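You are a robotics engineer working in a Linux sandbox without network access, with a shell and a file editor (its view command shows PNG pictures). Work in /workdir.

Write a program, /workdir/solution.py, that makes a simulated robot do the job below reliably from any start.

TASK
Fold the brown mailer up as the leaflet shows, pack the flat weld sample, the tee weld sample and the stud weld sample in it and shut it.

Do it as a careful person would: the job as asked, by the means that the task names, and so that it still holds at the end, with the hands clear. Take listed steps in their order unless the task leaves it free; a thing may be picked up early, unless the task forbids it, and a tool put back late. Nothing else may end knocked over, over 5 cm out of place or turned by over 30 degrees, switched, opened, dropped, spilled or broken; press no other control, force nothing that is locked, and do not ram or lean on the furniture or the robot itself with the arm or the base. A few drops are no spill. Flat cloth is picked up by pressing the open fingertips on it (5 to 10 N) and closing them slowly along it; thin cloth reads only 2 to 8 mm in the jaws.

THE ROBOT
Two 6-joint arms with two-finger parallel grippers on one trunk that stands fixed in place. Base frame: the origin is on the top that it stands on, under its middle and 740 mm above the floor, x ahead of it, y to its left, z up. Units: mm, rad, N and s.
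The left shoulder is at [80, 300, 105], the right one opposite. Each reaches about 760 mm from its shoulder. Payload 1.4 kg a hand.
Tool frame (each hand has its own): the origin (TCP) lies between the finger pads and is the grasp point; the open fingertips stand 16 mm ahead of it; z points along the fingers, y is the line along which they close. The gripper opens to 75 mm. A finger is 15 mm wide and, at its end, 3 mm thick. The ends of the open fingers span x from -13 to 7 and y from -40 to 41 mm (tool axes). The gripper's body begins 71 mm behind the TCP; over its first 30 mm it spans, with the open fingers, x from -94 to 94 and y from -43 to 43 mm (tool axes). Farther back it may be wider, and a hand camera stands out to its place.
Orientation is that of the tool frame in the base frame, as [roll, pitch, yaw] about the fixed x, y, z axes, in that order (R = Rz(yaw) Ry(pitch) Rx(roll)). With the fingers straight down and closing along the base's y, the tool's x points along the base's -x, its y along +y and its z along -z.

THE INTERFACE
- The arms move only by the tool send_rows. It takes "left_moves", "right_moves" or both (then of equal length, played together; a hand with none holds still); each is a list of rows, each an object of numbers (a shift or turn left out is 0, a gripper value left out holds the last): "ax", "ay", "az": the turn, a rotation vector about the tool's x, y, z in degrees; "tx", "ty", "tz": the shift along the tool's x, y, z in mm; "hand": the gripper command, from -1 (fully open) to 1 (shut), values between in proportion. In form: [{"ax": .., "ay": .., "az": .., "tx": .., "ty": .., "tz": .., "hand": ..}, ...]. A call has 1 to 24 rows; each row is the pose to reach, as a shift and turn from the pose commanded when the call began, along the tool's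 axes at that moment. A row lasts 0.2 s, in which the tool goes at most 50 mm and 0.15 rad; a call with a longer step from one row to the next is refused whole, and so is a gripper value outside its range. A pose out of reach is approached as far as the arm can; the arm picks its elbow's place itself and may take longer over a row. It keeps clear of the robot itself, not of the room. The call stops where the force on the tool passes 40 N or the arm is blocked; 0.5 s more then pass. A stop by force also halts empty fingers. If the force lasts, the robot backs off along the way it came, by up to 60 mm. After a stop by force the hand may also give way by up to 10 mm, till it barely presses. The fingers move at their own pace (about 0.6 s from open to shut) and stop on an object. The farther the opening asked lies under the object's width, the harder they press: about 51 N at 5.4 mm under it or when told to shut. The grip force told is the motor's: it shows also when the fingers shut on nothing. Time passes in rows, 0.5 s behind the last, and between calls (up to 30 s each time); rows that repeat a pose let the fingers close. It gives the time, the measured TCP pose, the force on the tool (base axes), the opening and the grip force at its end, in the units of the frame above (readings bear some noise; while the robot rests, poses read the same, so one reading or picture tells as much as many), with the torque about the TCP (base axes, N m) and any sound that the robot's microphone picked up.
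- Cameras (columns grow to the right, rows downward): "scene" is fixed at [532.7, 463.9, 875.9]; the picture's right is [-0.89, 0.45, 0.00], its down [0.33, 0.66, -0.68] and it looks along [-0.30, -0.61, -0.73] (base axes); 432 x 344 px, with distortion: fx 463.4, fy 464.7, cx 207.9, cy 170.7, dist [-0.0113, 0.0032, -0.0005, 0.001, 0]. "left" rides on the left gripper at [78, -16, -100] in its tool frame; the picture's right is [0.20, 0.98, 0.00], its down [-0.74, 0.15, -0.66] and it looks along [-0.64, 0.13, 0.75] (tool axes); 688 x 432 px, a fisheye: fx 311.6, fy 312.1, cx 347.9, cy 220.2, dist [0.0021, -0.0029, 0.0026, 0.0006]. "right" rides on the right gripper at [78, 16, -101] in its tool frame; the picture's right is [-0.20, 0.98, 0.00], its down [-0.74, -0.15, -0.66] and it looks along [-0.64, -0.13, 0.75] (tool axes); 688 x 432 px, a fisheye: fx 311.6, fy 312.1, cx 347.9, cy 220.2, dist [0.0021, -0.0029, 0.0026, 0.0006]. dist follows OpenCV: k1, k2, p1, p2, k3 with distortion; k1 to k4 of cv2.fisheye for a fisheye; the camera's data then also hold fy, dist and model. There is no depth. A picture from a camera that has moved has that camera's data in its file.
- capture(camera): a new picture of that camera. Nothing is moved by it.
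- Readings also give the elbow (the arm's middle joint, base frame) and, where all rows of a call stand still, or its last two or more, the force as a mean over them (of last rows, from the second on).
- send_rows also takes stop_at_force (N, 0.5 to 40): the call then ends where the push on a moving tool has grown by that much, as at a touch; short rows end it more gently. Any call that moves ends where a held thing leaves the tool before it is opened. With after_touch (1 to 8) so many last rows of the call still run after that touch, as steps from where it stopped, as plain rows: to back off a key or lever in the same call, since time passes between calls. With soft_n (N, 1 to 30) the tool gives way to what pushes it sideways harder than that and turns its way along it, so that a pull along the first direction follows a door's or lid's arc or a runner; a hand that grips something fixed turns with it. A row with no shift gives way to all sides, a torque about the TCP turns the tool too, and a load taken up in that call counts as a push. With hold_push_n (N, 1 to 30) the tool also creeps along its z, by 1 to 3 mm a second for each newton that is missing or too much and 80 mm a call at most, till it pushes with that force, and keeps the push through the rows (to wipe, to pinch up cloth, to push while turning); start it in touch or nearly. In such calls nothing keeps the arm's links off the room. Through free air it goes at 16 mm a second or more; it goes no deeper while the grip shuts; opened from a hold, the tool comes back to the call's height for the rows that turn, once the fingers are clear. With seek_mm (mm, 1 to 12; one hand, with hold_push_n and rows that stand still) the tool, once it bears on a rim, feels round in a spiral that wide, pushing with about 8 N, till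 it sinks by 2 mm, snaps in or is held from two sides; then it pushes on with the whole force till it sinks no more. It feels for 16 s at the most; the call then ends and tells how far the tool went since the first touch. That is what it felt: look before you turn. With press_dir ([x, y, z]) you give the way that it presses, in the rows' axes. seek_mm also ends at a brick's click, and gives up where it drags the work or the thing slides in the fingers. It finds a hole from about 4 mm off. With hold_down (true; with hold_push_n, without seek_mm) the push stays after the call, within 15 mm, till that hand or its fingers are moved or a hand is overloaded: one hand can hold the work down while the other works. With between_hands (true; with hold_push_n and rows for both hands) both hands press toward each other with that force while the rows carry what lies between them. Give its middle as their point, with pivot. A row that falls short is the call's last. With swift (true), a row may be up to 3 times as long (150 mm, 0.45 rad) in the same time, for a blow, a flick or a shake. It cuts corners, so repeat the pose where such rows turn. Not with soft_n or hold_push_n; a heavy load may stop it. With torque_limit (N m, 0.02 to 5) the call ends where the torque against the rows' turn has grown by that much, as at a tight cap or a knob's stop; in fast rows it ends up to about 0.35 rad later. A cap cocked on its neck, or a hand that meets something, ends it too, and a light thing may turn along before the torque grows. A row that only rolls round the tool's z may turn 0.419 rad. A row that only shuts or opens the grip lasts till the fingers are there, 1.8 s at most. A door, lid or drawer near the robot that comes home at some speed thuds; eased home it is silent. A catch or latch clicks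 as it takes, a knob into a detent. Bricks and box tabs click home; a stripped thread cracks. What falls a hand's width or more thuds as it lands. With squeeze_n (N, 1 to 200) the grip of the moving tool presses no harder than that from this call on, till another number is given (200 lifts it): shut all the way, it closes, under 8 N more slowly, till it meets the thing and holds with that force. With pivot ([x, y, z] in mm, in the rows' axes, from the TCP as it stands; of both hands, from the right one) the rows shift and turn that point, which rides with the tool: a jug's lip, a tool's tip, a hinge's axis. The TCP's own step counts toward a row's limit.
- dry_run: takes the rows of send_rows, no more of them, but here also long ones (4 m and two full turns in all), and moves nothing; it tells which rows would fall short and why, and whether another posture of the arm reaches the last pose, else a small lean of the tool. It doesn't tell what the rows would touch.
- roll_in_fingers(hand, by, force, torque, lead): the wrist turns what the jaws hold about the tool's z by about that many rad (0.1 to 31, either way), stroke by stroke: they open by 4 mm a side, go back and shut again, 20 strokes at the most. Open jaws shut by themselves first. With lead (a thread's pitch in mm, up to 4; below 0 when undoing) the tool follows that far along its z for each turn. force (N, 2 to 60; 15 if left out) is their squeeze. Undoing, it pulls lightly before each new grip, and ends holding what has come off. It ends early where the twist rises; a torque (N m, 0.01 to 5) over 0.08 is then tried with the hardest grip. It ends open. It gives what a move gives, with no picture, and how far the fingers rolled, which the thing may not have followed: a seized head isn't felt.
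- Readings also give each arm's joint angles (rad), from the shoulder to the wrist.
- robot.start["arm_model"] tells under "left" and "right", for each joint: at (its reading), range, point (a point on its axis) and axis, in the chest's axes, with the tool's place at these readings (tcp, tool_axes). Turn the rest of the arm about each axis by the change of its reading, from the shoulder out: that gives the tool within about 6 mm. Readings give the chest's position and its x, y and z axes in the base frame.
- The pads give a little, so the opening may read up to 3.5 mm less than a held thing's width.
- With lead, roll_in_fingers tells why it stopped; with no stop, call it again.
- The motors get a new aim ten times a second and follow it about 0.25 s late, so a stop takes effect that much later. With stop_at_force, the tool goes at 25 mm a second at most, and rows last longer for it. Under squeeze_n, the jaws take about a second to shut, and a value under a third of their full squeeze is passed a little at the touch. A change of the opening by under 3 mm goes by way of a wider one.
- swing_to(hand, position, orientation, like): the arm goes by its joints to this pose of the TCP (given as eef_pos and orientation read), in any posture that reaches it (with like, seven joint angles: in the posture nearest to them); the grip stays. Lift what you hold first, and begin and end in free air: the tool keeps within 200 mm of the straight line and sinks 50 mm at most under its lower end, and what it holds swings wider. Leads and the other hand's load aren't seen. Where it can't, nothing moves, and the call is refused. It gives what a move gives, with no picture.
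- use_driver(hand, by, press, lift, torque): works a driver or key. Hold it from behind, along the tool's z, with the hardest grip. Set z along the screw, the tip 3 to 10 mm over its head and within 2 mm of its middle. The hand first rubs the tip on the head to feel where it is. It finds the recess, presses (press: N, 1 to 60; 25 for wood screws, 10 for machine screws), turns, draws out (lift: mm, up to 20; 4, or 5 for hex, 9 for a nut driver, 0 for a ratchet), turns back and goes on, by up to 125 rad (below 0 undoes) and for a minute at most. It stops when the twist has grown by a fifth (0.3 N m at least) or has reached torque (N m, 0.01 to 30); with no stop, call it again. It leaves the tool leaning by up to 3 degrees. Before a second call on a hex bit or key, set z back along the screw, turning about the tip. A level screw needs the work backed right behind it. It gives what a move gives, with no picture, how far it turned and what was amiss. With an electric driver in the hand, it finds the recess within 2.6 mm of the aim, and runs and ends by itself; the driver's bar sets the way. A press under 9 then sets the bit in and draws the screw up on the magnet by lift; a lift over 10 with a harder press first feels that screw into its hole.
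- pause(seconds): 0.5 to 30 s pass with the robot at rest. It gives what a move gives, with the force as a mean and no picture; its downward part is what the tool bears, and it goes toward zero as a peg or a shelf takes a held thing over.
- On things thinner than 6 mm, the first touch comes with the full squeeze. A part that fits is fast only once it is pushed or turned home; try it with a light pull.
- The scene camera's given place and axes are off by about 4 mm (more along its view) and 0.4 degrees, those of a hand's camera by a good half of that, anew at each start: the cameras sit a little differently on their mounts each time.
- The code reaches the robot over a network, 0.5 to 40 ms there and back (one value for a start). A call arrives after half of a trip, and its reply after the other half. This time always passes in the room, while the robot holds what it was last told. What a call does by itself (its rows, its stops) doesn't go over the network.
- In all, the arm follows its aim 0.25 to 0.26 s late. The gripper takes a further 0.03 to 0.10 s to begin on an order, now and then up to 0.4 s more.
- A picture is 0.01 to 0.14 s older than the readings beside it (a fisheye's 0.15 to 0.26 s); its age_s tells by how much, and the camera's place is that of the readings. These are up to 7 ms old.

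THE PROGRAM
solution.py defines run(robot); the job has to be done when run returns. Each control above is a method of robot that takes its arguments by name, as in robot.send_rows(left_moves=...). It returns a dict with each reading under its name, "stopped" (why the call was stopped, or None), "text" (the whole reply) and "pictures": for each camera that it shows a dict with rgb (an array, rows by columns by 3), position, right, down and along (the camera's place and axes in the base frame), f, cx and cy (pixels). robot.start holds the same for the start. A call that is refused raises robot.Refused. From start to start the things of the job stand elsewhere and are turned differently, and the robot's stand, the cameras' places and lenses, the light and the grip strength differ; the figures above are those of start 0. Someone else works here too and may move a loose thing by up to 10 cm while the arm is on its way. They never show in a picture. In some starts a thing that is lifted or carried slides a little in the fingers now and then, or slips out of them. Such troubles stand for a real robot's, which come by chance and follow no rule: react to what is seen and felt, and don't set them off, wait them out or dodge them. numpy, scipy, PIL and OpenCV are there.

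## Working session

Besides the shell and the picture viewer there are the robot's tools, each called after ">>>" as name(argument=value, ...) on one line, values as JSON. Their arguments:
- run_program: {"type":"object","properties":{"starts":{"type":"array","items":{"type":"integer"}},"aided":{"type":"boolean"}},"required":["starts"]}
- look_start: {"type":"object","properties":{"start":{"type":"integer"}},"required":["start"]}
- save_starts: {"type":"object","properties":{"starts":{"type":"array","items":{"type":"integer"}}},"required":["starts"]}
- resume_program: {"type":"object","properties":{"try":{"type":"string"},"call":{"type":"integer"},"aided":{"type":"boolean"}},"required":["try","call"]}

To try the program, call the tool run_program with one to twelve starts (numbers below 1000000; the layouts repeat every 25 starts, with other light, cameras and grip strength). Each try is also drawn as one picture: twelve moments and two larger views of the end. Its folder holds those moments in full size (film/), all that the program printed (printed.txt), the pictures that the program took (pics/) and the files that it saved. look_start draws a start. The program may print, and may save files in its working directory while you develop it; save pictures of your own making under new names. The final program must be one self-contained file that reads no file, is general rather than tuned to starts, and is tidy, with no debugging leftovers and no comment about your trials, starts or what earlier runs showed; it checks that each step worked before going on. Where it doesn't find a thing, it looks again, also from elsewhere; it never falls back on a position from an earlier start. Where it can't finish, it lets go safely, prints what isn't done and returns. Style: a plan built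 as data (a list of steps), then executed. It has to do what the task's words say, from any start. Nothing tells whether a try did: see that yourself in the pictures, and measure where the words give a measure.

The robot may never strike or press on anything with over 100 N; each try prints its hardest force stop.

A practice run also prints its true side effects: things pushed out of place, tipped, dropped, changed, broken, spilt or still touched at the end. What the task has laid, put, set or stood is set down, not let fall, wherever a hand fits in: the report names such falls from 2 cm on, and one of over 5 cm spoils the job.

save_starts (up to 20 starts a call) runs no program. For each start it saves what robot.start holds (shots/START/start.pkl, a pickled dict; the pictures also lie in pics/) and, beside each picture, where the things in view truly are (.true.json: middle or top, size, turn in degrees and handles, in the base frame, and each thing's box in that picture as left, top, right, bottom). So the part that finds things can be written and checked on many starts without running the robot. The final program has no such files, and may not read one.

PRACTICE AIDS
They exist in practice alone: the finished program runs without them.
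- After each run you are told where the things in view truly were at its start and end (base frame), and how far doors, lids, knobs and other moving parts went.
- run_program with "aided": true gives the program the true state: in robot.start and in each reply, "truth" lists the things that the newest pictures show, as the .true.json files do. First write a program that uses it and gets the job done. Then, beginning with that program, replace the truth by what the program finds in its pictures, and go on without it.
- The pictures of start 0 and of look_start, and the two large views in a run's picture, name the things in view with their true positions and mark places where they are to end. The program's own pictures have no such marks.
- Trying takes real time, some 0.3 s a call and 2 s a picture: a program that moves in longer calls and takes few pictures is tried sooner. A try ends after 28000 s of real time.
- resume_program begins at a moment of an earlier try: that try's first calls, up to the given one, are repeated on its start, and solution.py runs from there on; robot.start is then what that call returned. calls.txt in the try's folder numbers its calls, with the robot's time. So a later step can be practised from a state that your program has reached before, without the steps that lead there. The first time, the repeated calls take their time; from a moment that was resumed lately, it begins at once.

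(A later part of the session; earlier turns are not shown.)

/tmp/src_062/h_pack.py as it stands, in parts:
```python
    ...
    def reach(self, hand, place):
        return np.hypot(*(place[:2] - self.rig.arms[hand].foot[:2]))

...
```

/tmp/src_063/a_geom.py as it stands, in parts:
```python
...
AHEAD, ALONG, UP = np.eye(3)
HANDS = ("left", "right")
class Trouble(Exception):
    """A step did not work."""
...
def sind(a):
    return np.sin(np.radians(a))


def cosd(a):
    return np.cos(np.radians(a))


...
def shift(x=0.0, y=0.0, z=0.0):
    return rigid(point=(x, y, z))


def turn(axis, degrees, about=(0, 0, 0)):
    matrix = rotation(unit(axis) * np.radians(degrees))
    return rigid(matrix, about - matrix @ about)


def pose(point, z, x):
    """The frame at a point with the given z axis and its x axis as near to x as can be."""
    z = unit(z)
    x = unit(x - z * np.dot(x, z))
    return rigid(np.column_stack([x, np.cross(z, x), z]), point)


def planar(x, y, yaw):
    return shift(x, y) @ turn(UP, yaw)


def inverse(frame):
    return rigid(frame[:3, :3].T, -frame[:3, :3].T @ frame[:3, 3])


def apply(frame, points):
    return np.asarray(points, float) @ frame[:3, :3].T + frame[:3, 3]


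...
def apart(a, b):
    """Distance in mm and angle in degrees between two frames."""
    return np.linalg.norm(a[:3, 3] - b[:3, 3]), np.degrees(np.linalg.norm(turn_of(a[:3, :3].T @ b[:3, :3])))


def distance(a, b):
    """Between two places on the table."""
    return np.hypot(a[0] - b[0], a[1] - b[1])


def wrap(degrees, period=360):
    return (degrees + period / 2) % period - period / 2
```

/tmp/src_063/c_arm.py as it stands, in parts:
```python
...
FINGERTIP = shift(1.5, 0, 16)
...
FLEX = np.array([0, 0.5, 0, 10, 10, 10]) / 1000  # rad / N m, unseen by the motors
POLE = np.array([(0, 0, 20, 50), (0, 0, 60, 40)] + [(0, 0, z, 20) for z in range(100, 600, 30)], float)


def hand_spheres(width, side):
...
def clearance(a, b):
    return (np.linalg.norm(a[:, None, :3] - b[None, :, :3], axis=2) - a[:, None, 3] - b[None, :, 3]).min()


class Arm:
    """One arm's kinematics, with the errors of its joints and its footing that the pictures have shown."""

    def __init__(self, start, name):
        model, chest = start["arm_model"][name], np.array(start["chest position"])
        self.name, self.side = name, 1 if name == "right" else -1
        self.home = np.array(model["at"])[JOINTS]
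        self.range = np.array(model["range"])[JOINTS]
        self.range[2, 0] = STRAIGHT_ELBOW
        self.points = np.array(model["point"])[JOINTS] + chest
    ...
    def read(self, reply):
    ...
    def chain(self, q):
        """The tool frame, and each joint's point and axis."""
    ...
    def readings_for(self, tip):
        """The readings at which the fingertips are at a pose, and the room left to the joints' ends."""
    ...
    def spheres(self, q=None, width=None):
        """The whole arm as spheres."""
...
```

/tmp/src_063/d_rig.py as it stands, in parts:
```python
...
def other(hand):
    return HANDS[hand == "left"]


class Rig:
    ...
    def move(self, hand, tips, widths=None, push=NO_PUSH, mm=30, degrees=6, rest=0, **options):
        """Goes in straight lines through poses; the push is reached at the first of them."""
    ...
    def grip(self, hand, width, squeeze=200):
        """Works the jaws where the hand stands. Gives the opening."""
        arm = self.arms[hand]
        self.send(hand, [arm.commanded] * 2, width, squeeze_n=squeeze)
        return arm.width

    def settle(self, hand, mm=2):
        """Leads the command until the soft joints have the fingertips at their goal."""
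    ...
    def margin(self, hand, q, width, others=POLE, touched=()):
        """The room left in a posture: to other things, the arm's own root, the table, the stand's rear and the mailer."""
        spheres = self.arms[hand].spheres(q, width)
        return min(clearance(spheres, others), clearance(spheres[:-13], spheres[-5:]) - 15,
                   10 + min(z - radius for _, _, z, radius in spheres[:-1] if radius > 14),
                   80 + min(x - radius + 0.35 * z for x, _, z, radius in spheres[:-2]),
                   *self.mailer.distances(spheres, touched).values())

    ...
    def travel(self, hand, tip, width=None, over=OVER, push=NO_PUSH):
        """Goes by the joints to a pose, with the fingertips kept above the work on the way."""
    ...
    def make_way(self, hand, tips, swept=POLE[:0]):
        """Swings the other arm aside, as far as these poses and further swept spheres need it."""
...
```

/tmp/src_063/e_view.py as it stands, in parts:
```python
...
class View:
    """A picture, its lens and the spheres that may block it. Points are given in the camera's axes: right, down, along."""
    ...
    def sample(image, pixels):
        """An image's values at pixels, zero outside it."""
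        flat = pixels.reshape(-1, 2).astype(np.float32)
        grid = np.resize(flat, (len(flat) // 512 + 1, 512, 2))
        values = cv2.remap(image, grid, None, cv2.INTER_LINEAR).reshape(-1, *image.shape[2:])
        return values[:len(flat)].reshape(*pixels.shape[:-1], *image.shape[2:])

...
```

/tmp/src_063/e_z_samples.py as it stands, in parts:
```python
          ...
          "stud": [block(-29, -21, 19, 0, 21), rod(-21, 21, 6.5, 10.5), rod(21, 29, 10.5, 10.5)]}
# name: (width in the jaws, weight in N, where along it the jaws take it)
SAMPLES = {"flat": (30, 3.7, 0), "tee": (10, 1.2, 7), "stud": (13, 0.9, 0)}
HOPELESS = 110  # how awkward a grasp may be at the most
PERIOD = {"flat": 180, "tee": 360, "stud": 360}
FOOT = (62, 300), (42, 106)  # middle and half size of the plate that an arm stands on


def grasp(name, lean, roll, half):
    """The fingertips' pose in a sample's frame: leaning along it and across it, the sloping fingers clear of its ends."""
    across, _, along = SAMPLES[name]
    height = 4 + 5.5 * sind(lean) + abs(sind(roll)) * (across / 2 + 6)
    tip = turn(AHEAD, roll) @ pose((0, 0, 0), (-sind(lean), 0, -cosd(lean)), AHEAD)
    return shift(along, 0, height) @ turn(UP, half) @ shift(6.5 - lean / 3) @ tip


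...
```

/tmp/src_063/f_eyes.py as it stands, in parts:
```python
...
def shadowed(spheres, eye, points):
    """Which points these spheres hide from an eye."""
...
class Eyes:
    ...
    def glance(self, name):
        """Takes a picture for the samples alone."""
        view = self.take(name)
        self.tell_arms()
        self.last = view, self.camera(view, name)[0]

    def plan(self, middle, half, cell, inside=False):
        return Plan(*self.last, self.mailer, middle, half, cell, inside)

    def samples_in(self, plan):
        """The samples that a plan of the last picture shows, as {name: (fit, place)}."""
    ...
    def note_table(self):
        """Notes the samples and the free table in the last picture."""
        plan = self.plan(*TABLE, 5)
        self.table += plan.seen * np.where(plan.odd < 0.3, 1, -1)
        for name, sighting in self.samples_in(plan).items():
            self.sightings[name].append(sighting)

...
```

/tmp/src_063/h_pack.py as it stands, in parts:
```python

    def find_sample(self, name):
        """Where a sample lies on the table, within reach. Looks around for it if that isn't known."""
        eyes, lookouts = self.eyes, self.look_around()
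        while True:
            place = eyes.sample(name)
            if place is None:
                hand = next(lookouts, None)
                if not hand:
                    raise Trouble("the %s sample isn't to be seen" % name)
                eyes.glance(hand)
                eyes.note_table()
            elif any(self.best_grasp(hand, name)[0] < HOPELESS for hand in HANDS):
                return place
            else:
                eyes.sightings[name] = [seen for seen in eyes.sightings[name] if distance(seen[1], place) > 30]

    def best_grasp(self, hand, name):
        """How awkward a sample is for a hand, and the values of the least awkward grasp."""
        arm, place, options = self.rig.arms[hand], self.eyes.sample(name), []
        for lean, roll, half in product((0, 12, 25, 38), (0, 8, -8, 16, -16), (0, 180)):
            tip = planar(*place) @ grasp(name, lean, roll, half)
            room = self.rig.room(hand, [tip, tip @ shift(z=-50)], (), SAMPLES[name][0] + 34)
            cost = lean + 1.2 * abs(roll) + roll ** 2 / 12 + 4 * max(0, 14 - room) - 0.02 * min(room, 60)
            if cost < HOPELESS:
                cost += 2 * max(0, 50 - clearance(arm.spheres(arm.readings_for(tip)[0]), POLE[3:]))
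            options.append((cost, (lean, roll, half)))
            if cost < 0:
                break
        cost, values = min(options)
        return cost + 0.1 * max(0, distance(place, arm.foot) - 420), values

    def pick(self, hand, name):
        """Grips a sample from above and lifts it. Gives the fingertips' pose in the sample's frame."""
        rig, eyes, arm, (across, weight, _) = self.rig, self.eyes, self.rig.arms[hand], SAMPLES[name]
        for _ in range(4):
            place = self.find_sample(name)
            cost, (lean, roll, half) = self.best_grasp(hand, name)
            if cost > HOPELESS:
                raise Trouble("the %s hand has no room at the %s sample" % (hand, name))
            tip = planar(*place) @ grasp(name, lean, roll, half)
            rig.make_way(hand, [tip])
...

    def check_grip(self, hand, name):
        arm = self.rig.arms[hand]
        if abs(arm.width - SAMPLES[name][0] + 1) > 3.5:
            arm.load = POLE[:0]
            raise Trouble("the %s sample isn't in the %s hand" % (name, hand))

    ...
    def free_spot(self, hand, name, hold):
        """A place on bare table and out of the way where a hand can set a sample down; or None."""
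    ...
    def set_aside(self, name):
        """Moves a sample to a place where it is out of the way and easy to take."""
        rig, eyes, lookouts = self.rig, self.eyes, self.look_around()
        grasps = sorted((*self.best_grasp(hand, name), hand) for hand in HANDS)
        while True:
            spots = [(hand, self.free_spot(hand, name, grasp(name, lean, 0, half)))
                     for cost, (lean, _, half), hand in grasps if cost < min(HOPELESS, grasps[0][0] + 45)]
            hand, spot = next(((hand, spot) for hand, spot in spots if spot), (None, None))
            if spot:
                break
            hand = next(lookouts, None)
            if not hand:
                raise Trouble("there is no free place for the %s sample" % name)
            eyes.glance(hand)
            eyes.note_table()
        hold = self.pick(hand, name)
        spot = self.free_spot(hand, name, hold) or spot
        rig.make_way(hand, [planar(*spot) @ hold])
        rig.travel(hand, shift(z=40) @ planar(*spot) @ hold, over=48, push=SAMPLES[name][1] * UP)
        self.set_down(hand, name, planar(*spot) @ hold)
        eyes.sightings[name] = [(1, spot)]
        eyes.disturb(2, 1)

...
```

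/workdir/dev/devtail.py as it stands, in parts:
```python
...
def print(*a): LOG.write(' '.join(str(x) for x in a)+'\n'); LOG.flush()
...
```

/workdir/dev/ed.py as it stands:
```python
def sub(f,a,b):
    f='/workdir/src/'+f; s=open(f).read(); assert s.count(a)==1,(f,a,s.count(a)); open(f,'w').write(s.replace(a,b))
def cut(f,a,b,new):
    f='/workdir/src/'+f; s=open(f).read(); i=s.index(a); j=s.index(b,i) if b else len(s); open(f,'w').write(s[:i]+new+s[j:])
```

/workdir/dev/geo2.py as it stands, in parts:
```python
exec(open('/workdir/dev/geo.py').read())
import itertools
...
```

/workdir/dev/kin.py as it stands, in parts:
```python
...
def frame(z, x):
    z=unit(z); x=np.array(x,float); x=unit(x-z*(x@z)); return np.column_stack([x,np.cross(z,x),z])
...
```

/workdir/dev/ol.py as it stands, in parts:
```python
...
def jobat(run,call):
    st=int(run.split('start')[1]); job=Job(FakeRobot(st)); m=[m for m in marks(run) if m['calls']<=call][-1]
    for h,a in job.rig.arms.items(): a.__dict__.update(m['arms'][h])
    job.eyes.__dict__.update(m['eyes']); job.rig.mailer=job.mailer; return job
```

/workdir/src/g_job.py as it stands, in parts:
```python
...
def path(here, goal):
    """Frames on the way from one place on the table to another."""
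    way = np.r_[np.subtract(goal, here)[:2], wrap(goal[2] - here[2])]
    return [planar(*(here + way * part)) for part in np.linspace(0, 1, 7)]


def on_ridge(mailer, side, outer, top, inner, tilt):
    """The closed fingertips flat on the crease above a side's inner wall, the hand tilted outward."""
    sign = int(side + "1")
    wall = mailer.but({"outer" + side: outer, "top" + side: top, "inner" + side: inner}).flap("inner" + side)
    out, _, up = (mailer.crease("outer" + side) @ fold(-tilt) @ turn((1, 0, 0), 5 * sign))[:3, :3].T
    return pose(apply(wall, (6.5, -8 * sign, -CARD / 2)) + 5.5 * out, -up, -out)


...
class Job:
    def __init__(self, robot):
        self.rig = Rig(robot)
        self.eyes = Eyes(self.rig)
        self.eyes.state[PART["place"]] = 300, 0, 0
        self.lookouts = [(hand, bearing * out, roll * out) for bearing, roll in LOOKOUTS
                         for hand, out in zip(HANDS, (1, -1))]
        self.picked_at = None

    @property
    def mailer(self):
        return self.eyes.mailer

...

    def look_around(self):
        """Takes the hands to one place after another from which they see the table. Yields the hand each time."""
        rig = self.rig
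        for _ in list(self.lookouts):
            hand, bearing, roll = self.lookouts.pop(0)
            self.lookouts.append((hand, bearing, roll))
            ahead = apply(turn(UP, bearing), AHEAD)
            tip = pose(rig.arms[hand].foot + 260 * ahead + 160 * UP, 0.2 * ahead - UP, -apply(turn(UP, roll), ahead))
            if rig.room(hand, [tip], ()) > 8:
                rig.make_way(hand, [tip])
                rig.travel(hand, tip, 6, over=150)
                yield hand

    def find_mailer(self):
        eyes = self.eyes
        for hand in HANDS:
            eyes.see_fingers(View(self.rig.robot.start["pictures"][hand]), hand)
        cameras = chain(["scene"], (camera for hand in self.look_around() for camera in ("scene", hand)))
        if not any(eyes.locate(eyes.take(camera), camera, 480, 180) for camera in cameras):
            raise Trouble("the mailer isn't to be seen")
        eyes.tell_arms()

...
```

```bash
cd /workdir; cat src/e_view.py; sed -n 1,98p src/a_geom.py | grep -E "^def |^[A-Z]|^import|^from"; dev/L 063 9 88 100; dev/L 063 10 750 766; dev/L 062 1 76 86
```

```text
# ---------------------------------------------------------------- pictures

class View:
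    """A picture, its lens and the spheres that may block it. Points are given in the camera's axes: right, down, along."""

    def __init__(self, picture, blockers=POLE):
        self.blockers = blockers
        self.rgb = picture["rgb"].astype(np.float32)
        self.focus = np.array([picture["f"], picture["fy"]])
        self.middle = np.array([picture["cx"], picture["cy"]])
        self.bend, self.fisheye = picture["dist"], picture["model"] == "fisheye"
        axes = np.array([picture["right"], picture["down"], picture["along"]]).T
        u, _, v = np.linalg.svd(axes)
        self.given = rigid(u @ v, picture["position"])
        self.grey = self.rgb.mean(2)
        self.level = np.log(self.grey + 6)
        self.slopes = {}
        self.smooth = cv2.GaussianBlur(self.rgb, (0, 0), 0.7)
        red, _, blue = self.smooth[self.grey > 40].T
        self.warm = np.percentile((red - blue) / (red + blue + 20), 88)
        warmth = cv2.GaussianBlur(3 * self.rgb[..., 0] - 2 * self.rgb[..., 2], (0, 0), 1)
        dark = (warmth < 0.68 * np.percentile(self.grey, 70)).astype(np.uint8)
        dark = cv2.morphologyEx(dark, cv2.MORPH_OPEN, np.ones((9, 9) if self.fisheye else (4, 4), np.uint8))
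        self.usable = 1 - cv2.dilate(dark, np.ones((9, 9), np.uint8)).astype(np.float32)

    def pixels(self, points):
        x, y, z = np.moveaxis(points, -1, 0)
        k = self.bend
        if self.fisheye:
            off = np.hypot(x, y) + 1e-9
            angle = np.arctan2(off, z)
            square = np.minimum(angle ** 2, 2)
            scale = angle * (1 + square * (k[0] + square * (k[1] + square * (k[2] + square * k[3])))) / off
            u, v = x * scale, y * scale
        else:
            x, y = x / np.maximum(z, 1), y / np.maximum(z, 1)
            square = np.minimum(x * x + y * y, 2)
            scale = 1 + square * (k[0] + square * (k[1] + square * k[4]))
            u = x * scale + 2 * k[2] * x * y + k[3] * (square + 2 * x * x)
            v = y * scale + k[2] * (square + 2 * y * y) + 2 * k[3] * x * y
        return np.stack([u, v], -1) * self.focus + self.middle

    @staticmethod
    def sample(image, pixels):
        """An image's values at pixels, zero outside it."""
        flat = pixels.reshape(-1, 2).astype(np.float32)
        grid = np.resize(flat, (len(flat) // 512 + 1, 512, 2))
        values = cv2.remap(image, grid, None, cv2.INTER_LINEAR).reshape(-1, *image.shape[2:])
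        return values[:len(flat)].reshape(*pixels.shape[:-1], *image.shape[2:])

    def slope(self, pixels, normals, blur):
        """The step in log brightness at pixels, across lines with these normals."""
        if blur not in self.slopes:
            smooth = cv2.GaussianBlur(self.level, (0, 0), blur)
            self.slopes[blur] = np.dstack(np.gradient(smooth)[::-1]) * 2.5 * np.hypot(blur, 1)
        return (self.sample(self.slopes[blur], pixels) * normals).sum(-1)

    def fingertip(self, near):
        """The pixel of the fingertip's end near a pixel, or None where it doesn't stand out."""
        left, top = np.round(near - 20).astype(int)
        patch = cv2.resize(cv2.GaussianBlur(self.grey, (0, 0), 0.7)[top:top + 41, left:left + 41], None, fx=4, fy=4)
        finger, behind = np.percentile(patch[110:], 8), np.median(patch[:80])
        _, labels, sizes, _ = cv2.connectedComponentsWithStats((patch < (finger + behind) / 2).astype(np.uint8))
        if behind < 1.5 * finger or len(sizes) < 2:
            return None
        rows, columns = np.nonzero(labels == 1 + sizes[1:, cv2.CC_STAT_AREA].argmax())
        end = rows < rows.min() + 12
        if rows.min() < 8 or np.ptp(columns[end]) > 56:
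            return None
        return (np.array([columns[end].mean(), rows.min()]) - 1.5) / 4 + (left, top)
import re
from contextlib import suppress
from copy import copy
from functools import cached_property
from itertools import chain, product
from types import SimpleNamespace
import cv2
import numpy as np
from scipy.ndimage import maximum_filter1d
from scipy.sparse.csgraph import dijkstra
from scipy.spatial import ConvexHull
from scipy.spatial.transform import Rotation
AHEAD, ALONG, UP = np.eye(3)
HANDS = ("left", "right")
def sind(a):
def cosd(a):
def unit(v):
def rotation(vector):
def turn_of(matrix):
def rigid(matrix=np.eye(3), point=(0, 0, 0)):
def shift(x=0.0, y=0.0, z=0.0):
def turn(axis, degrees, about=(0, 0, 0)):
def pose(point, z, x):
def planar(x, y, yaw):
def inverse(frame):
def apply(frame, points):
def between(a, b, part):
def apart(a, b):
def distance(a, b):
def wrap(degrees, period=360):
88 samples flat 0.70 d-3,1,2
91 samples 
94 samples stud 0.86 d1,0,2 tee 0.77 d0,-1,-1 flat 0.85 d0,-1,0
97 wait tee:334,167,9/-1/t0
98 samples tee 0.76 d0,-1,-3 flat 0.78 d-1,-1,0 stud 0.53 d1,3,-167
750 r 15,29,12 e 1,-1,1 F -1,0,6 w29.9/54 flat@9,28,16/-180/t19 
751 r 15,28,12 e 1,-1,1 F 0,0,0 w37.7/0 flat@8,29,12/-179/t0 
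754 look r s100 d -1,2,-1 
== 754 16 pack the flat sample t=1308
759 samples tee 0.87 d-1,-2,0
760 r 546,-227,32 e 6,6,7 F 0,0,1 w43.7/0 tee:-5,-520,9/-163/t0 
Trying to pack the tee sample: the tee sample isn't in the right hand.
TROUBLE recover
76 r -182,-147,5 e 1,0,0 F -1,0,0 w29.8/58 flat:270,-451,10/-124/t1 
== 78 3 clear the flat sample away t=135
82 samples tee 0.61 d1,-1,5
83 r 205,126,32 e -1,2,1 F 0,0,2 w43.8/0 tee:185,-18,9/146/t0 
Trying to clear the tee sample away: the tee sample isn't in the right hand.
TROUBLE recover
```

```bash
cd /workdir; cat > /tmp/ed2.py <<'EOF'
import sys; sys.path.insert(0,'/workdir/dev')
from ed import *
f='e_z_samples.py'
sub(f,'''FOOT = (62, 300), (42, 106)  # middle and half size of the plate that an arm stands on
''','')
sub(f,'HOPELESS = 110','HOPELESS = 125')
sub(f,'''def grasp(name, lean, roll, half):
    """The fingertips' pose in a sample's frame: leaning along it and across it, the sloping fingers clear of its ends."""
    across, _, along = SAMPLES[name]''','''def grasp(name, lean, roll, half, along):
    """The fingertips' pose in a sample's frame: leaning along it and across it, the sloping fingers clear of its ends."""
    across = SAMPLES[name][0]''')
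sub(f,'''# name: (width in the jaws, weight in N, where along it the jaws take it)
SAMPLES = {"flat": (30, 3.7, 0), "tee": (10, 1.2, 7), "stud": (13, 0.9, 0)}''','''# name: (width in the jaws, weight in N, where along it the jaws may take it)
SAMPLES = {"flat": (30, 3.7, (0, 28, -28)), "tee": (10, 1.2, (7,)), "stud": (13, 0.9, (0,))}''')
f='c_arm.py'
sub(f,'''range(100, 600, 30)], float)
''','''range(100, 600, 30)], float)
FOOT = (62, 300), (42, 106)  # middle and half size of the plate that an arm stands on
''')
sub(f,'''class Arm:
''','''def off_feet(spheres):
    """How far spheres keep from the plates that the arms stand on."""
    beside = np.abs(np.c_[spheres[:, 0], np.abs(spheres[:, 1])] - FOOT[0]) - FOOT[1]
    return (np.linalg.norm(np.c_[beside, spheres[:, 2] - 10].clip(0), axis=1) - spheres[:, 3]).min()


class Arm:
''')
f='d_rig.py'
sub(f,'''to other things, the arm's own root, the table, the stand's rear and the mailer."""''','''to other things, the arms' roots, the table, the stand's rear and the mailer."""''')
sub(f,'''clearance(spheres[:-13], spheres[-5:]) - 15,
''','''clearance(spheres[:-13], spheres[-5:]) - 15, off_feet(spheres[:-13]) + 4,
''')
f='g_job.py'
cut(f,'    def look_around(self):','    def find_mailer','''    def visit(self, hand, tip):
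        """Takes a hand with shut jaws to a pose high over the table."""
        self.rig.make_way(hand, [tip])
        self.rig.travel(hand, tip, 6, over=150)
        return hand

    def look_around(self):
        """Takes the hands to one place after another from which they see the table. Yields the hand each time."""
        for _ in list(self.lookouts):
            hand, bearing, roll = self.lookouts.pop(0)
            self.lookouts.append((hand, bearing, roll))
            tip = lookout(self.rig.arms[hand], bearing, roll)
            if self.rig.room(hand, [tip], ()) > 8:
                yield self.visit(hand, tip)

    def look_near(self, place):
        """Takes the hands to where they see most of the table around a place. Yields the hand each time."""
        rig, start, options = self.rig, self.rig.robot.start, []
        points = apply(planar(*place), [(r * cosd(a), r * sind(a), 10) for r in (40, 110) for a in range(0, 360, 20)])
        for hand, arm in rig.arms.items():
            view = View(start["pictures"][hand])
            mount = inverse(Arm(start, hand).tcp @ FINGERTIP) @ view.given
            for tip in (lookout(arm, bearing, roll) for bearing in range(-120, 121, 20) for roll in (0, 90, -90)):
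                if distance(tip[:2, 3], place) < 330 and rig.room(hand, [tip], ()) > 8:
                    camera, blockers = tip @ mount, np.vstack([POLE, arm.spheres(arm.readings_for(tip)[0], 6)])
                    pixels = view.pixels(apply(inverse(camera), points))
                    shown = (np.abs(pixels - view.middle) < (260, 190)).all(1) & ~shadowed(blockers, camera[:3, 3], points)
                    options.append((shown / np.linalg.norm(points - camera[:3, 3], axis=1) ** 2, hand, tip))
        wanted = np.ones(len(points))
        for _ in options[:4]:
            shown, hand, tip = options.pop(np.argmax([option[0] @ wanted for option in options]))
            wanted[shown > 0] /= 5
            yield self.visit(hand, tip)

''')
sub(f,'''def on_ridge(mailer''','''def lookout(arm, bearing, roll):
    """A pose high over the table, with the arm swung and the hand turned by these angles."""
    ahead = apply(turn(UP, bearing), AHEAD)
    return pose(arm.foot + 260 * ahead + 160 * UP, 0.2 * ahead - UP, -apply(turn(UP, roll), ahead))


def on_ridge(mailer''')
sub(f,'''        self.picked_at = None
''','''        self.picked_at, self.last_seen, self.barred = None, {}, set()
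''')
f='h_pack.py'
cut(f,'    def find_sample','    def check_grip','''    def find_sample(self, name):
        """Where a sample lies on the table, within reach. Looks around for it if that isn't known."""
        eyes = self.eyes
        lookouts = chain(self.look_near(self.last_seen[name]) if name in self.last_seen else [], self.look_around())
        while True:
            place = eyes.sample(name)
            if place is None:
                hand = next(lookouts, None)
                if not hand:
                    raise Trouble("the %s sample isn't to be seen" % name)
                eyes.glance(hand)
                eyes.note_table()
            elif any(self.best_grasp(hand, name)[0] < HOPELESS for hand in HANDS):
                return place
            else:
                eyes.sightings[name] = [seen for seen in eyes.sightings[name] if distance(seen[1], place) > 30]

    def best_grasp(self, hand, name):
        """How awkward a sample is for a hand, and the values of the least awkward grasp."""
        arm, place, (across, _, spots) = self.rig.arms[hand], self.eyes.sample(name), SAMPLES[name]
        best = np.inf, None
        for along, lean, roll, half in product(spots, (0, 12, 25, 38), (0, 8, -8, 16, -16, 28, -28), (0, 180)):
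            values = lean, roll, half, along
            cost = lean + 1.2 * abs(roll) + min(roll ** 2 / 12, 30) + abs(along - spots[0])
            if cost - 2 < min(best[0], HOPELESS) and (hand, name, values) not in self.barred:
                tip = planar(*place) @ grasp(name, *values)
                room = self.rig.room(hand, [tip, tip @ shift(z=-50)], (), across + 34)
                cost += 4 * max(0, 14 - room) - 0.02 * min(room, 60)
                cost += 2 * max(0, 50 - clearance(arm.spheres(arm.readings_for(tip)[0]), POLE[3:]))
                best = min(best, (cost, values))
        return best[0] + 0.1 * max(0, distance(place, arm.foot) - 420), best[1]

    def sight(self, hand, name, place):
        """Takes a close look at a sample. Gives its place, or None, and how far that is from the given one."""
        self.eyes.glance(hand)
        fit, seen = self.eyes.samples_in(self.eyes.plan(place, 220, 5)).get(name, (0, None))
        return (seen, max(distance(seen, place), abs(wrap(seen[2] - place[2], 180)))) if fit > 0.5 else (None, np.inf)

    def pick(self, hand, name):
        """Grips a sample from above and lifts it. Gives the fingertips' pose in the sample's frame."""
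        rig, arm, (across, weight, _), doubted = self.rig, self.rig.arms[hand], SAMPLES[name], False
        for _ in range(5):
            place = self.last_seen[name] = self.find_sample(name)
            cost, values = self.best_grasp(hand, name)
            if cost > min(HOPELESS, self.best_grasp(other(hand), name)[0] + 60):
                raise Trouble("the %s hand has no room at the %s sample" % (hand, name))
            tip = planar(*place) @ grasp(name, *values)
            rig.make_way(hand, [tip])
            rig.travel(hand, tip @ shift(z=-70), 70)
            seen, off = self.sight(hand, name, place)
            self.eyes.sightings[name] = [] if seen is None else [(1, seen)]
            if off < 20:
                lean, roll, half, along = values
                if abs(wrap(seen[2] - place[2])) > 90:
                    half, along = half + 180, along if name == "tee" else -along
                tip = self.picked_at = planar(*seen) @ grasp(name, lean, roll, half, along)
                rig.move(hand, [tip @ shift(z=-28)], across + 34, rest=1)
                rig.settle(hand)
                if doubted or self.sight(hand, name, seen)[1] < 9:
                    break
                doubted = True
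        else:
            raise Trouble("the %s sample isn't where it was seen" % name)
        if rig.move(hand, [tip], mm=12, rest=1) and apart(arm.tip(), tip)[0] > 8:
            self.barred.add((hand, name, values))
            raise Trouble("the %s hand was stopped over the %s sample" % (hand, name))
        rig.grip(hand, 0)
        self.check_grip(hand, name)
        arm.load = np.array([(x, 0, 11, 16) for x in (-40, -16, 8, 32)], float)
        rig.move(hand, [shift(z=20) @ tip], push=weight * UP, mm=10)
        return grasp(name, lean, roll * (name == "stud" and abs(roll) > 10), half, along)

''')
sub(f,'''        grasps = sorted((*self.best_grasp(hand, name), hand) for hand in HANDS)
        while True:
            spots = [(hand, self.free_spot(hand, name, grasp(name, lean, 0, half)))
                     for cost, (lean, _, half), hand in grasps if cost < min(HOPELESS, grasps[0][0] + 45)]
''','''        grasps = sorted((*self.best_grasp(hand, name), hand) for hand in HANDS)
        while True:
            spots = [(hand, self.free_spot(hand, name, grasp(name, values[0], 0, *values[2:])))
                     for cost, values, hand in grasps if cost < min(HOPELESS, grasps[0][0] + 45)]
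''')
EOF
python3 /tmp/ed2.py; grep -n "grasp(" src/*.py; cat dev/fake2; cat /tmp/e1.py; cat dev/mk2
```

```text
src/e_z_samples.py:22:def grasp(name, lean, roll, half, along):
src/h_pack.py:14:            elif any(self.best_grasp(hand, name)[0] < HOPELESS for hand in HANDS):
src/h_pack.py:19:    def best_grasp(self, hand, name):
src/h_pack.py:27:                tip = planar(*place) @ grasp(name, *values)
src/h_pack.py:45:            cost, values = self.best_grasp(hand, name)
src/h_pack.py:46:            if cost > min(HOPELESS, self.best_grasp(other(hand), name)[0] + 60):
src/h_pack.py:48:            tip = planar(*place) @ grasp(name, *values)
src/h_pack.py:57:                tip = self.picked_at = planar(*seen) @ grasp(name, lean, roll, half, along)
src/h_pack.py:72:        return grasp(name, lean, roll * (name == "stud" and abs(roll) > 10), half, along)
src/h_pack.py:125:        grasps = sorted((*self.best_grasp(hand, name), hand) for hand in HANDS)
src/h_pack.py:127:            spots = [(hand, self.free_spot(hand, name, grasp(name, values[0], 0, *values[2:])))
src/h_pack.py:148:                or min(self.best_grasp(hand, name)[0] for hand in HANDS) > 10):
src/h_pack.py:170:        if min(self.best_grasp(hand, name)[0] for hand in HANDS) > 24:
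src/h_pack.py:172:        hand = min(HANDS, key=lambda hand: self.best_grasp(hand, name)[0])
#!/usr/bin/env python3
# fake2 start [run call]: offline pass of solution.py with a perfect robot and blind eyes; prints margins per step
import sys,os,pickle,json,glob,numpy as np
os.makedirs('/tmp/fake',exist_ok=True); os.chdir('/tmp/fake')
G={'__name__':'x'}; exec(compile(open('/workdir/solution.py').read(),'solution.py','exec'),G); globals().update({k:v for k,v in G.items() if k not in('print','__name__')})
n=int(sys.argv[1]); st=pickle.load(open(f'/workdir/shots/{n%25}/start.pkl','rb')); T={}
for f in glob.glob(f'/workdir/shots/{n%25}/pics/*.true.json'):
    t=json.load(open(f)); T.update({x['name']:x for x in (t if isinstance(t,list) else t['things'])})
st['truth']=list(T.values())
class R:
    Refused=Exception
    def __init__(s):
        s.start=st; s.a={h:Arm(st,h) for h in HANDS}; s.clock=0; s.pics=0; s.reset()
        if len(sys.argv)>2:
            m=[m for m in pickle.load(open(glob.glob(f'/workdir/runs/{sys.argv[2]}*/marks.pkl')[0],'rb')) if m['calls']==int(sys.argv[3])][-1]
            for h in HANDS: s.a[h].__dict__.update(m['arms'][h])
            s.clock=m['clock']; s.start=dict(st,**s.reply()); s.start.pop('truth')
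    def reset(s): s.w=dict(gap=999,pole=999,table=999,short=0)
    def reply(s):
        r=dict(clock=s.clock,stopped=None,text='')
        for h,a in s.a.items():
            q=np.zeros(7); q[JOINTS]=a.joints; t=a.chain(a.joints)[0]
            r.update({h+'_eef_pos':t[:3,3],h+'_orientation':Rotation.from_matrix(t[:3,:3]).as_euler('xyz'),h+'_joint angles':q,h+'_width':a.width,h+'_contact_force':np.zeros(3),h+'_wrist_torque':np.zeros(3),h+'_finger_force':50*(a.width<=MINW[0]+.01 and a.width>1)})
        return r
    def send_rows(s,left_moves=None,right_moves=None,**o):
        M={h:m for h,m in(('left',left_moves),('right',right_moves)) if m}; c0={h:s.a[h].commanded for h in M}
        for i in range(len(list(M.values())[0])):
            for h in M:
                a=s.a[h]; m=M[h][i]; t=c0[h]@rigid(rotation(np.radians([m['ax'],m['ay'],m['az']])),[m['tx'],m['ty'],m['tz']]); d=apart(a.commanded,t); assert d[0]<=50 and d[1]<8.59,d
                a.commanded=t; q=a.solve(t,a.joints)[0]; a.joints=np.clip(q,a.range[:,0],a.range[:,1]); s.w['short']=max(s.w['short'],np.degrees(abs(q-a.joints).max()))
                if 'hand' in m: a.width=max(MINW[0]*(a.width>=MINW[0]),37.5*(1-m['hand']))+(9 if 14==o.get('squeeze_n') else 0)
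                a.offsets=JOB[0].rig.arms[h].offsets; S=a.spheres(); s.w['pole']=min(s.w['pole'],clearance(S,POLE)); Z=S[:-2][S[:-2,3]>7]; s.w['table']=min(s.w['table'],(Z[:,2]-Z[:,3]).min())
            s.w['gap']=min(s.w['gap'],clearance(s.a['left'].spheres(),s.a['right'].spheres())); s.clock+=.2
        s.clock+=.5; return s.reply()
    def pause(s,seconds): s.clock+=seconds; return s.reply()
    def capture(s,camera): s.pics+=1; return dict(pictures=st['pictures'])
MINW=[2.5]
def withw(name,w):
    f=getattr(Job,name,None)
    def g(*a):
        MINW[0]=w; r=f(*a); MINW[0]=2.5; return r
    if f: setattr(Job,name,g)
withw('roll_in',9); withw('hold_side',9)
_pick=Job.pick
def pick(s,hand,name): MINW[0]=SAMPLES[name][0]-1; return _pick(s,hand,name)
Job.pick=pick
_sd=Job.set_down
def sd(s,hand,name,goal):
    _sd(s,hand,name,goal); MINW[0]=2.5
Job.set_down=sd
def places(s):
    out={}
    for k in SAMPLES:
        t=T.get(k+' weld sample',dict(centre=[150,600],yaw=0)); out[k]=(1,s.sample(k) or (*t['centre'][:2],t['yaw']+(90 if k=='tee' else 0)))
    return out
Eyes.samples_in=lambda s,p:places(s); Eyes.plan=lambda *a:None; Eyes.glance=lambda *a:None; Eyes.sample_inside=lambda s,k:None
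def note(s):
    s.table[:]=-1; s.table[(-100+420)//5:(320+420)//5,(-700+720)//5:((435 if n%25 in(11,17,23) else 700)+720)//5]=1
    s.table[(15+420)//5:(110+420)//5,(190+720)//5:(410+720)//5]=-1
    for k,v in places(s).items(): s.sightings[k]=[v]
Eyes.note_table=note; Eyes.unaimed=lambda *a:False
_seat=Job.seat
def seat(s,*a): s.rig.sounds.append('click'); _seat(s,*a)
Job.seat=seat
_cw=Job.curl_wing
def cw(s,h,side): _cw(s,h,side); s.eyes.expect('wing'+side,89,1); s.eyes.tell_arms()
Job.curl_wing=cw
_ee=Eyes.expect_either; NL=[0]
def ee(s,*c):
    if 'lid' in c[0]:
        NL[0]+=1; c=[c[0] if NL[0]<=2*int(os.environ.get('RETRY',0)) else c[2] if NL[0]==2+2*int(os.environ.get('RETRY',0)) else c[1]]
    _ee(s,*(c[::-1] if len(c[0])==3 and 'lid' not in c[0] else c)); s.cases=[]
Eyes.expect_either=ee
JOB=[]; _init=Job.__init__
def init(s,r): _init(s,r); JOB.append(s)
Job.__init__=init; r=R()
def look(s,cam,*a,**k): r.pics+=1; Dev.truth=s.mailer; s.tell_arms(); return True
def locate(s,*a): s.state[:3]=Dev.truth.place; return True
Eyes.look=look; Eyes.locate=locate; Eyes.fit=lambda *a:True
_prise=Job.prise
Job.prise=lambda *a:_prise(*a)*0+(20 if a[4]<4 else 36)
if len(sys.argv)==2: Eyes.see_fingers=lambda *a:None
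_mark=G['mark']
def mark(job,label): print(Dev.calls,label,'t=%.0f pics=%d'%(r.clock,r.pics),{k:round(v) for k,v in r.w.items()}); r.reset()
G['mark']=mark; G['print']=lambda *a:print(*a) if str(a[0]).startswith(('TROU','#','Try')) else None
G['FAKE']=1; G['run'](r)
def run(robot):
    job=begin(robot)
    if not plan(job):
        with suppress(Exception): job.stand_clear()
#!/bin/bash
# mk2 [cheat] < experiment : solution.py = src + dev tail + experiment
cd /workdir; cat src/[a-y]_*.py dev/devtail.py $([ -n "$1" ] && echo dev/cheat.py) - > solution.py; python3 -m py_compile solution.py
```

```bash
cd /workdir; dev/mk2 < /tmp/e1.py; (dev/fake2 24 > /tmp/f24.txt 2>&1 & dev/fake2 3 > /tmp/f3.txt 2>&1; wait); cat /tmp/f24.txt | cut -c1-120; grep -E "TROU|Try|Error|GAVE|23 take" /tmp/f3.txt; cat > /tmp/g5.py <<'EOF'
exec(open('/workdir/dev/ol.py').read())
for run,call,name,pl,old in (('063_start3',85,'stud',(-35,221,152),(-3,135,159)),('063_start24',50,'flat',(99,177,-7),(149,211,2)),('063_start24',78,'flat',(95,191,-7),(99,177,0))):
    job=jobat(run,call); job.eyes.sightings[name]=[(1,pl)]; t=time.time()
    print(run,pl,[job.best_grasp(h,name) for h in HANDS], time.time()-t)
    job.visit=lambda h,tip:(h,tip[:3,3].round(),tip[:3,0].round(1)); t=time.time()
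    print(list(job.look_near(old)),time.time()-t)
EOF
python3 /tmp/g5.py
```

```text
2 0 find the mailer t=0 pics=1 {'gap': 999, 'pole': 999, 'table': 999, 'short': 0}
6 1 aim the right hand t=11 pics=5 {'gap': 214, 'pole': 23, 'table': 112, 'short': 0}
11 2 aim the left hand t=27 pics=9 {'gap': 112, 'pole': 26, 'table': 112, 'short': 0}
26 3 clear the flat sample away t=50 pics=9 {'gap': 145, 'pole': 72, 'table': 35, 'short': 0}
41 4 clear the tee sample away t=76 pics=9 {'gap': 202, 'pole': 190, 'table': 36, 'short': 0}
56 5 clear the stud sample away t=97 pics=9 {'gap': 252, 'pole': 102, 'table': 36, 'short': 0}
89 6 raise the front wall t=162 pics=13 {'gap': 95, 'pole': 20, 'table': -5, 'short': 0}
89 7 square the front wall t=162 pics=13 {'gap': 999, 'pole': 999, 'table': 999, 'short': 0}
122 8 raise the first side's edge t=215 pics=18 {'gap': 122, 'pole': 85, 'table': -13, 'short': 0}
145 9 raise the second side's edge t=252 pics=21 {'gap': 55, 'pole': 85, 'table': -13, 'short': 0}
182 10 fold the first back ear t=324 pics=25 {'gap': 67, 'pole': 36, 'table': -30, 'short': 0}
218 11 fold the second back ear t=397 pics=29 {'gap': 65, 'pole': 52, 'table': -17, 'short': 0}
238 12 fold the first front ear t=443 pics=32 {'gap': 31, 'pole': 117, 'table': 21, 'short': 0}
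256 13 fold the second front ear t=483 pics=35 {'gap': 31, 'pole': 159, 'table': 21, 'short': 0}
# route l 14 rows margin 5, 0.0s
# route l 1 rows margin 5, 0.0s
372 14 fold the back wall and one side t=672 pics=46 {'gap': 14, 'pole': 44, 'table': 11, 'short': 0}
468 15 fold the other side t=833 pics=53 {'gap': 17, 'pole': 49, 'table': 12, 'short': 0}
496 16 pack the flat sample t=876 pics=57 {'gap': 14, 'pole': 89, 'table': 32, 'short': 0}
512 17 pack the tee sample t=904 pics=59 {'gap': 155, 'pole': 106, 'table': 38, 'short': 0}
526 18 pack the stud sample t=924 pics=61 {'gap': 97, 'pole': 126, 'table': 36, 'short': 0}
# route r 14 rows margin 2, 0.2s
547 19 fold the tuck flap t=974 pics=65 {'gap': 111, 'pole': 125, 'table': 53, 'short': 0}
# route r 15 rows margin 1, 0.4s
568 20 fold the first wing t=1022 pics=68 {'gap': 35, 'pole': 136, 'table': 66, 'short': 0}
# route l 26 rows margin 1, 0.5s
591 21 fold the second wing t=1071 pics=71 {'gap': 35, 'pole': 92, 'table': 66, 'short': 0}
# route r 31 rows margin 1, 0.6s
626 22 shut the lid t=1165 pics=76 {'gap': 90, 'pole': 87, 'table': 60, 'short': 0}
631 23 take the hands away t=1171 pics=76 {'gap': 290, 'pole': 169, 'table': 121, 'short': 0}
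633 23 take the hands away t=1175 pics=76 {'gap': 289, 'pole': 169, 'table': 121, 'short': 0}
063_start3 (-35, 221, 152) [(np.float64(102.80615343067825), (12, 0, 180, 0)), (np.float64(357.7176051258408), (38, 8, 180, 0))] 0.6979293823242188
[('left', array([190.,  75., 160.]), array([ 0.9,  0.5, -0. ])), ('left', array([105.,  44., 160.]), array([-1. , -0.2, -0. ])), ('left', array([-70.,  75., 160.]), array([ 0.5,  0.8, -0.2])), ('right', array([-70., -75., 160.]), array([ 0.5, -0.8, -0.2]))] 0.16175007820129395
063_start24 (99, 177, -7) [(np.float64(60.191223260065954), (0, -8, 180, 28)), (np.float64(48.282955630642356), (0, -16, 180, 0))] 0.5796718597412109
[('left', array([190.,  75., 160.]), array([-0.9, -0.5,  0. ])), ('left', array([259., 133., 160.]), array([0.6, 0.8, 0. ])), ('left', array([320., 300., 160.]), array([-0.,  1., -0.])), ('right', array([190., -75., 160.]), array([-0.5, -0.8, -0.2]))] 0.1521587371826172
063_start24 (95, 191, -7) [(np.float64(83.7644600417957), (0, -28, 180, 0)), (np.float64(63.19395734150958), (0, -8, 180, 28))] 1.033858299255371
[('left', array([105.,  44., 160.]), array([-1. , -0.2, -0. ])), ('left', array([259., 133., 160.]), array([0.6, 0.8, 0. ])), ('right', array([190., -75., 160.]), array([-0.5, -0.8, -0.2])), ('right', array([105., -44., 160.]), array([-0.2, -1. , -0.2]))] 0.14307737350463867
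```

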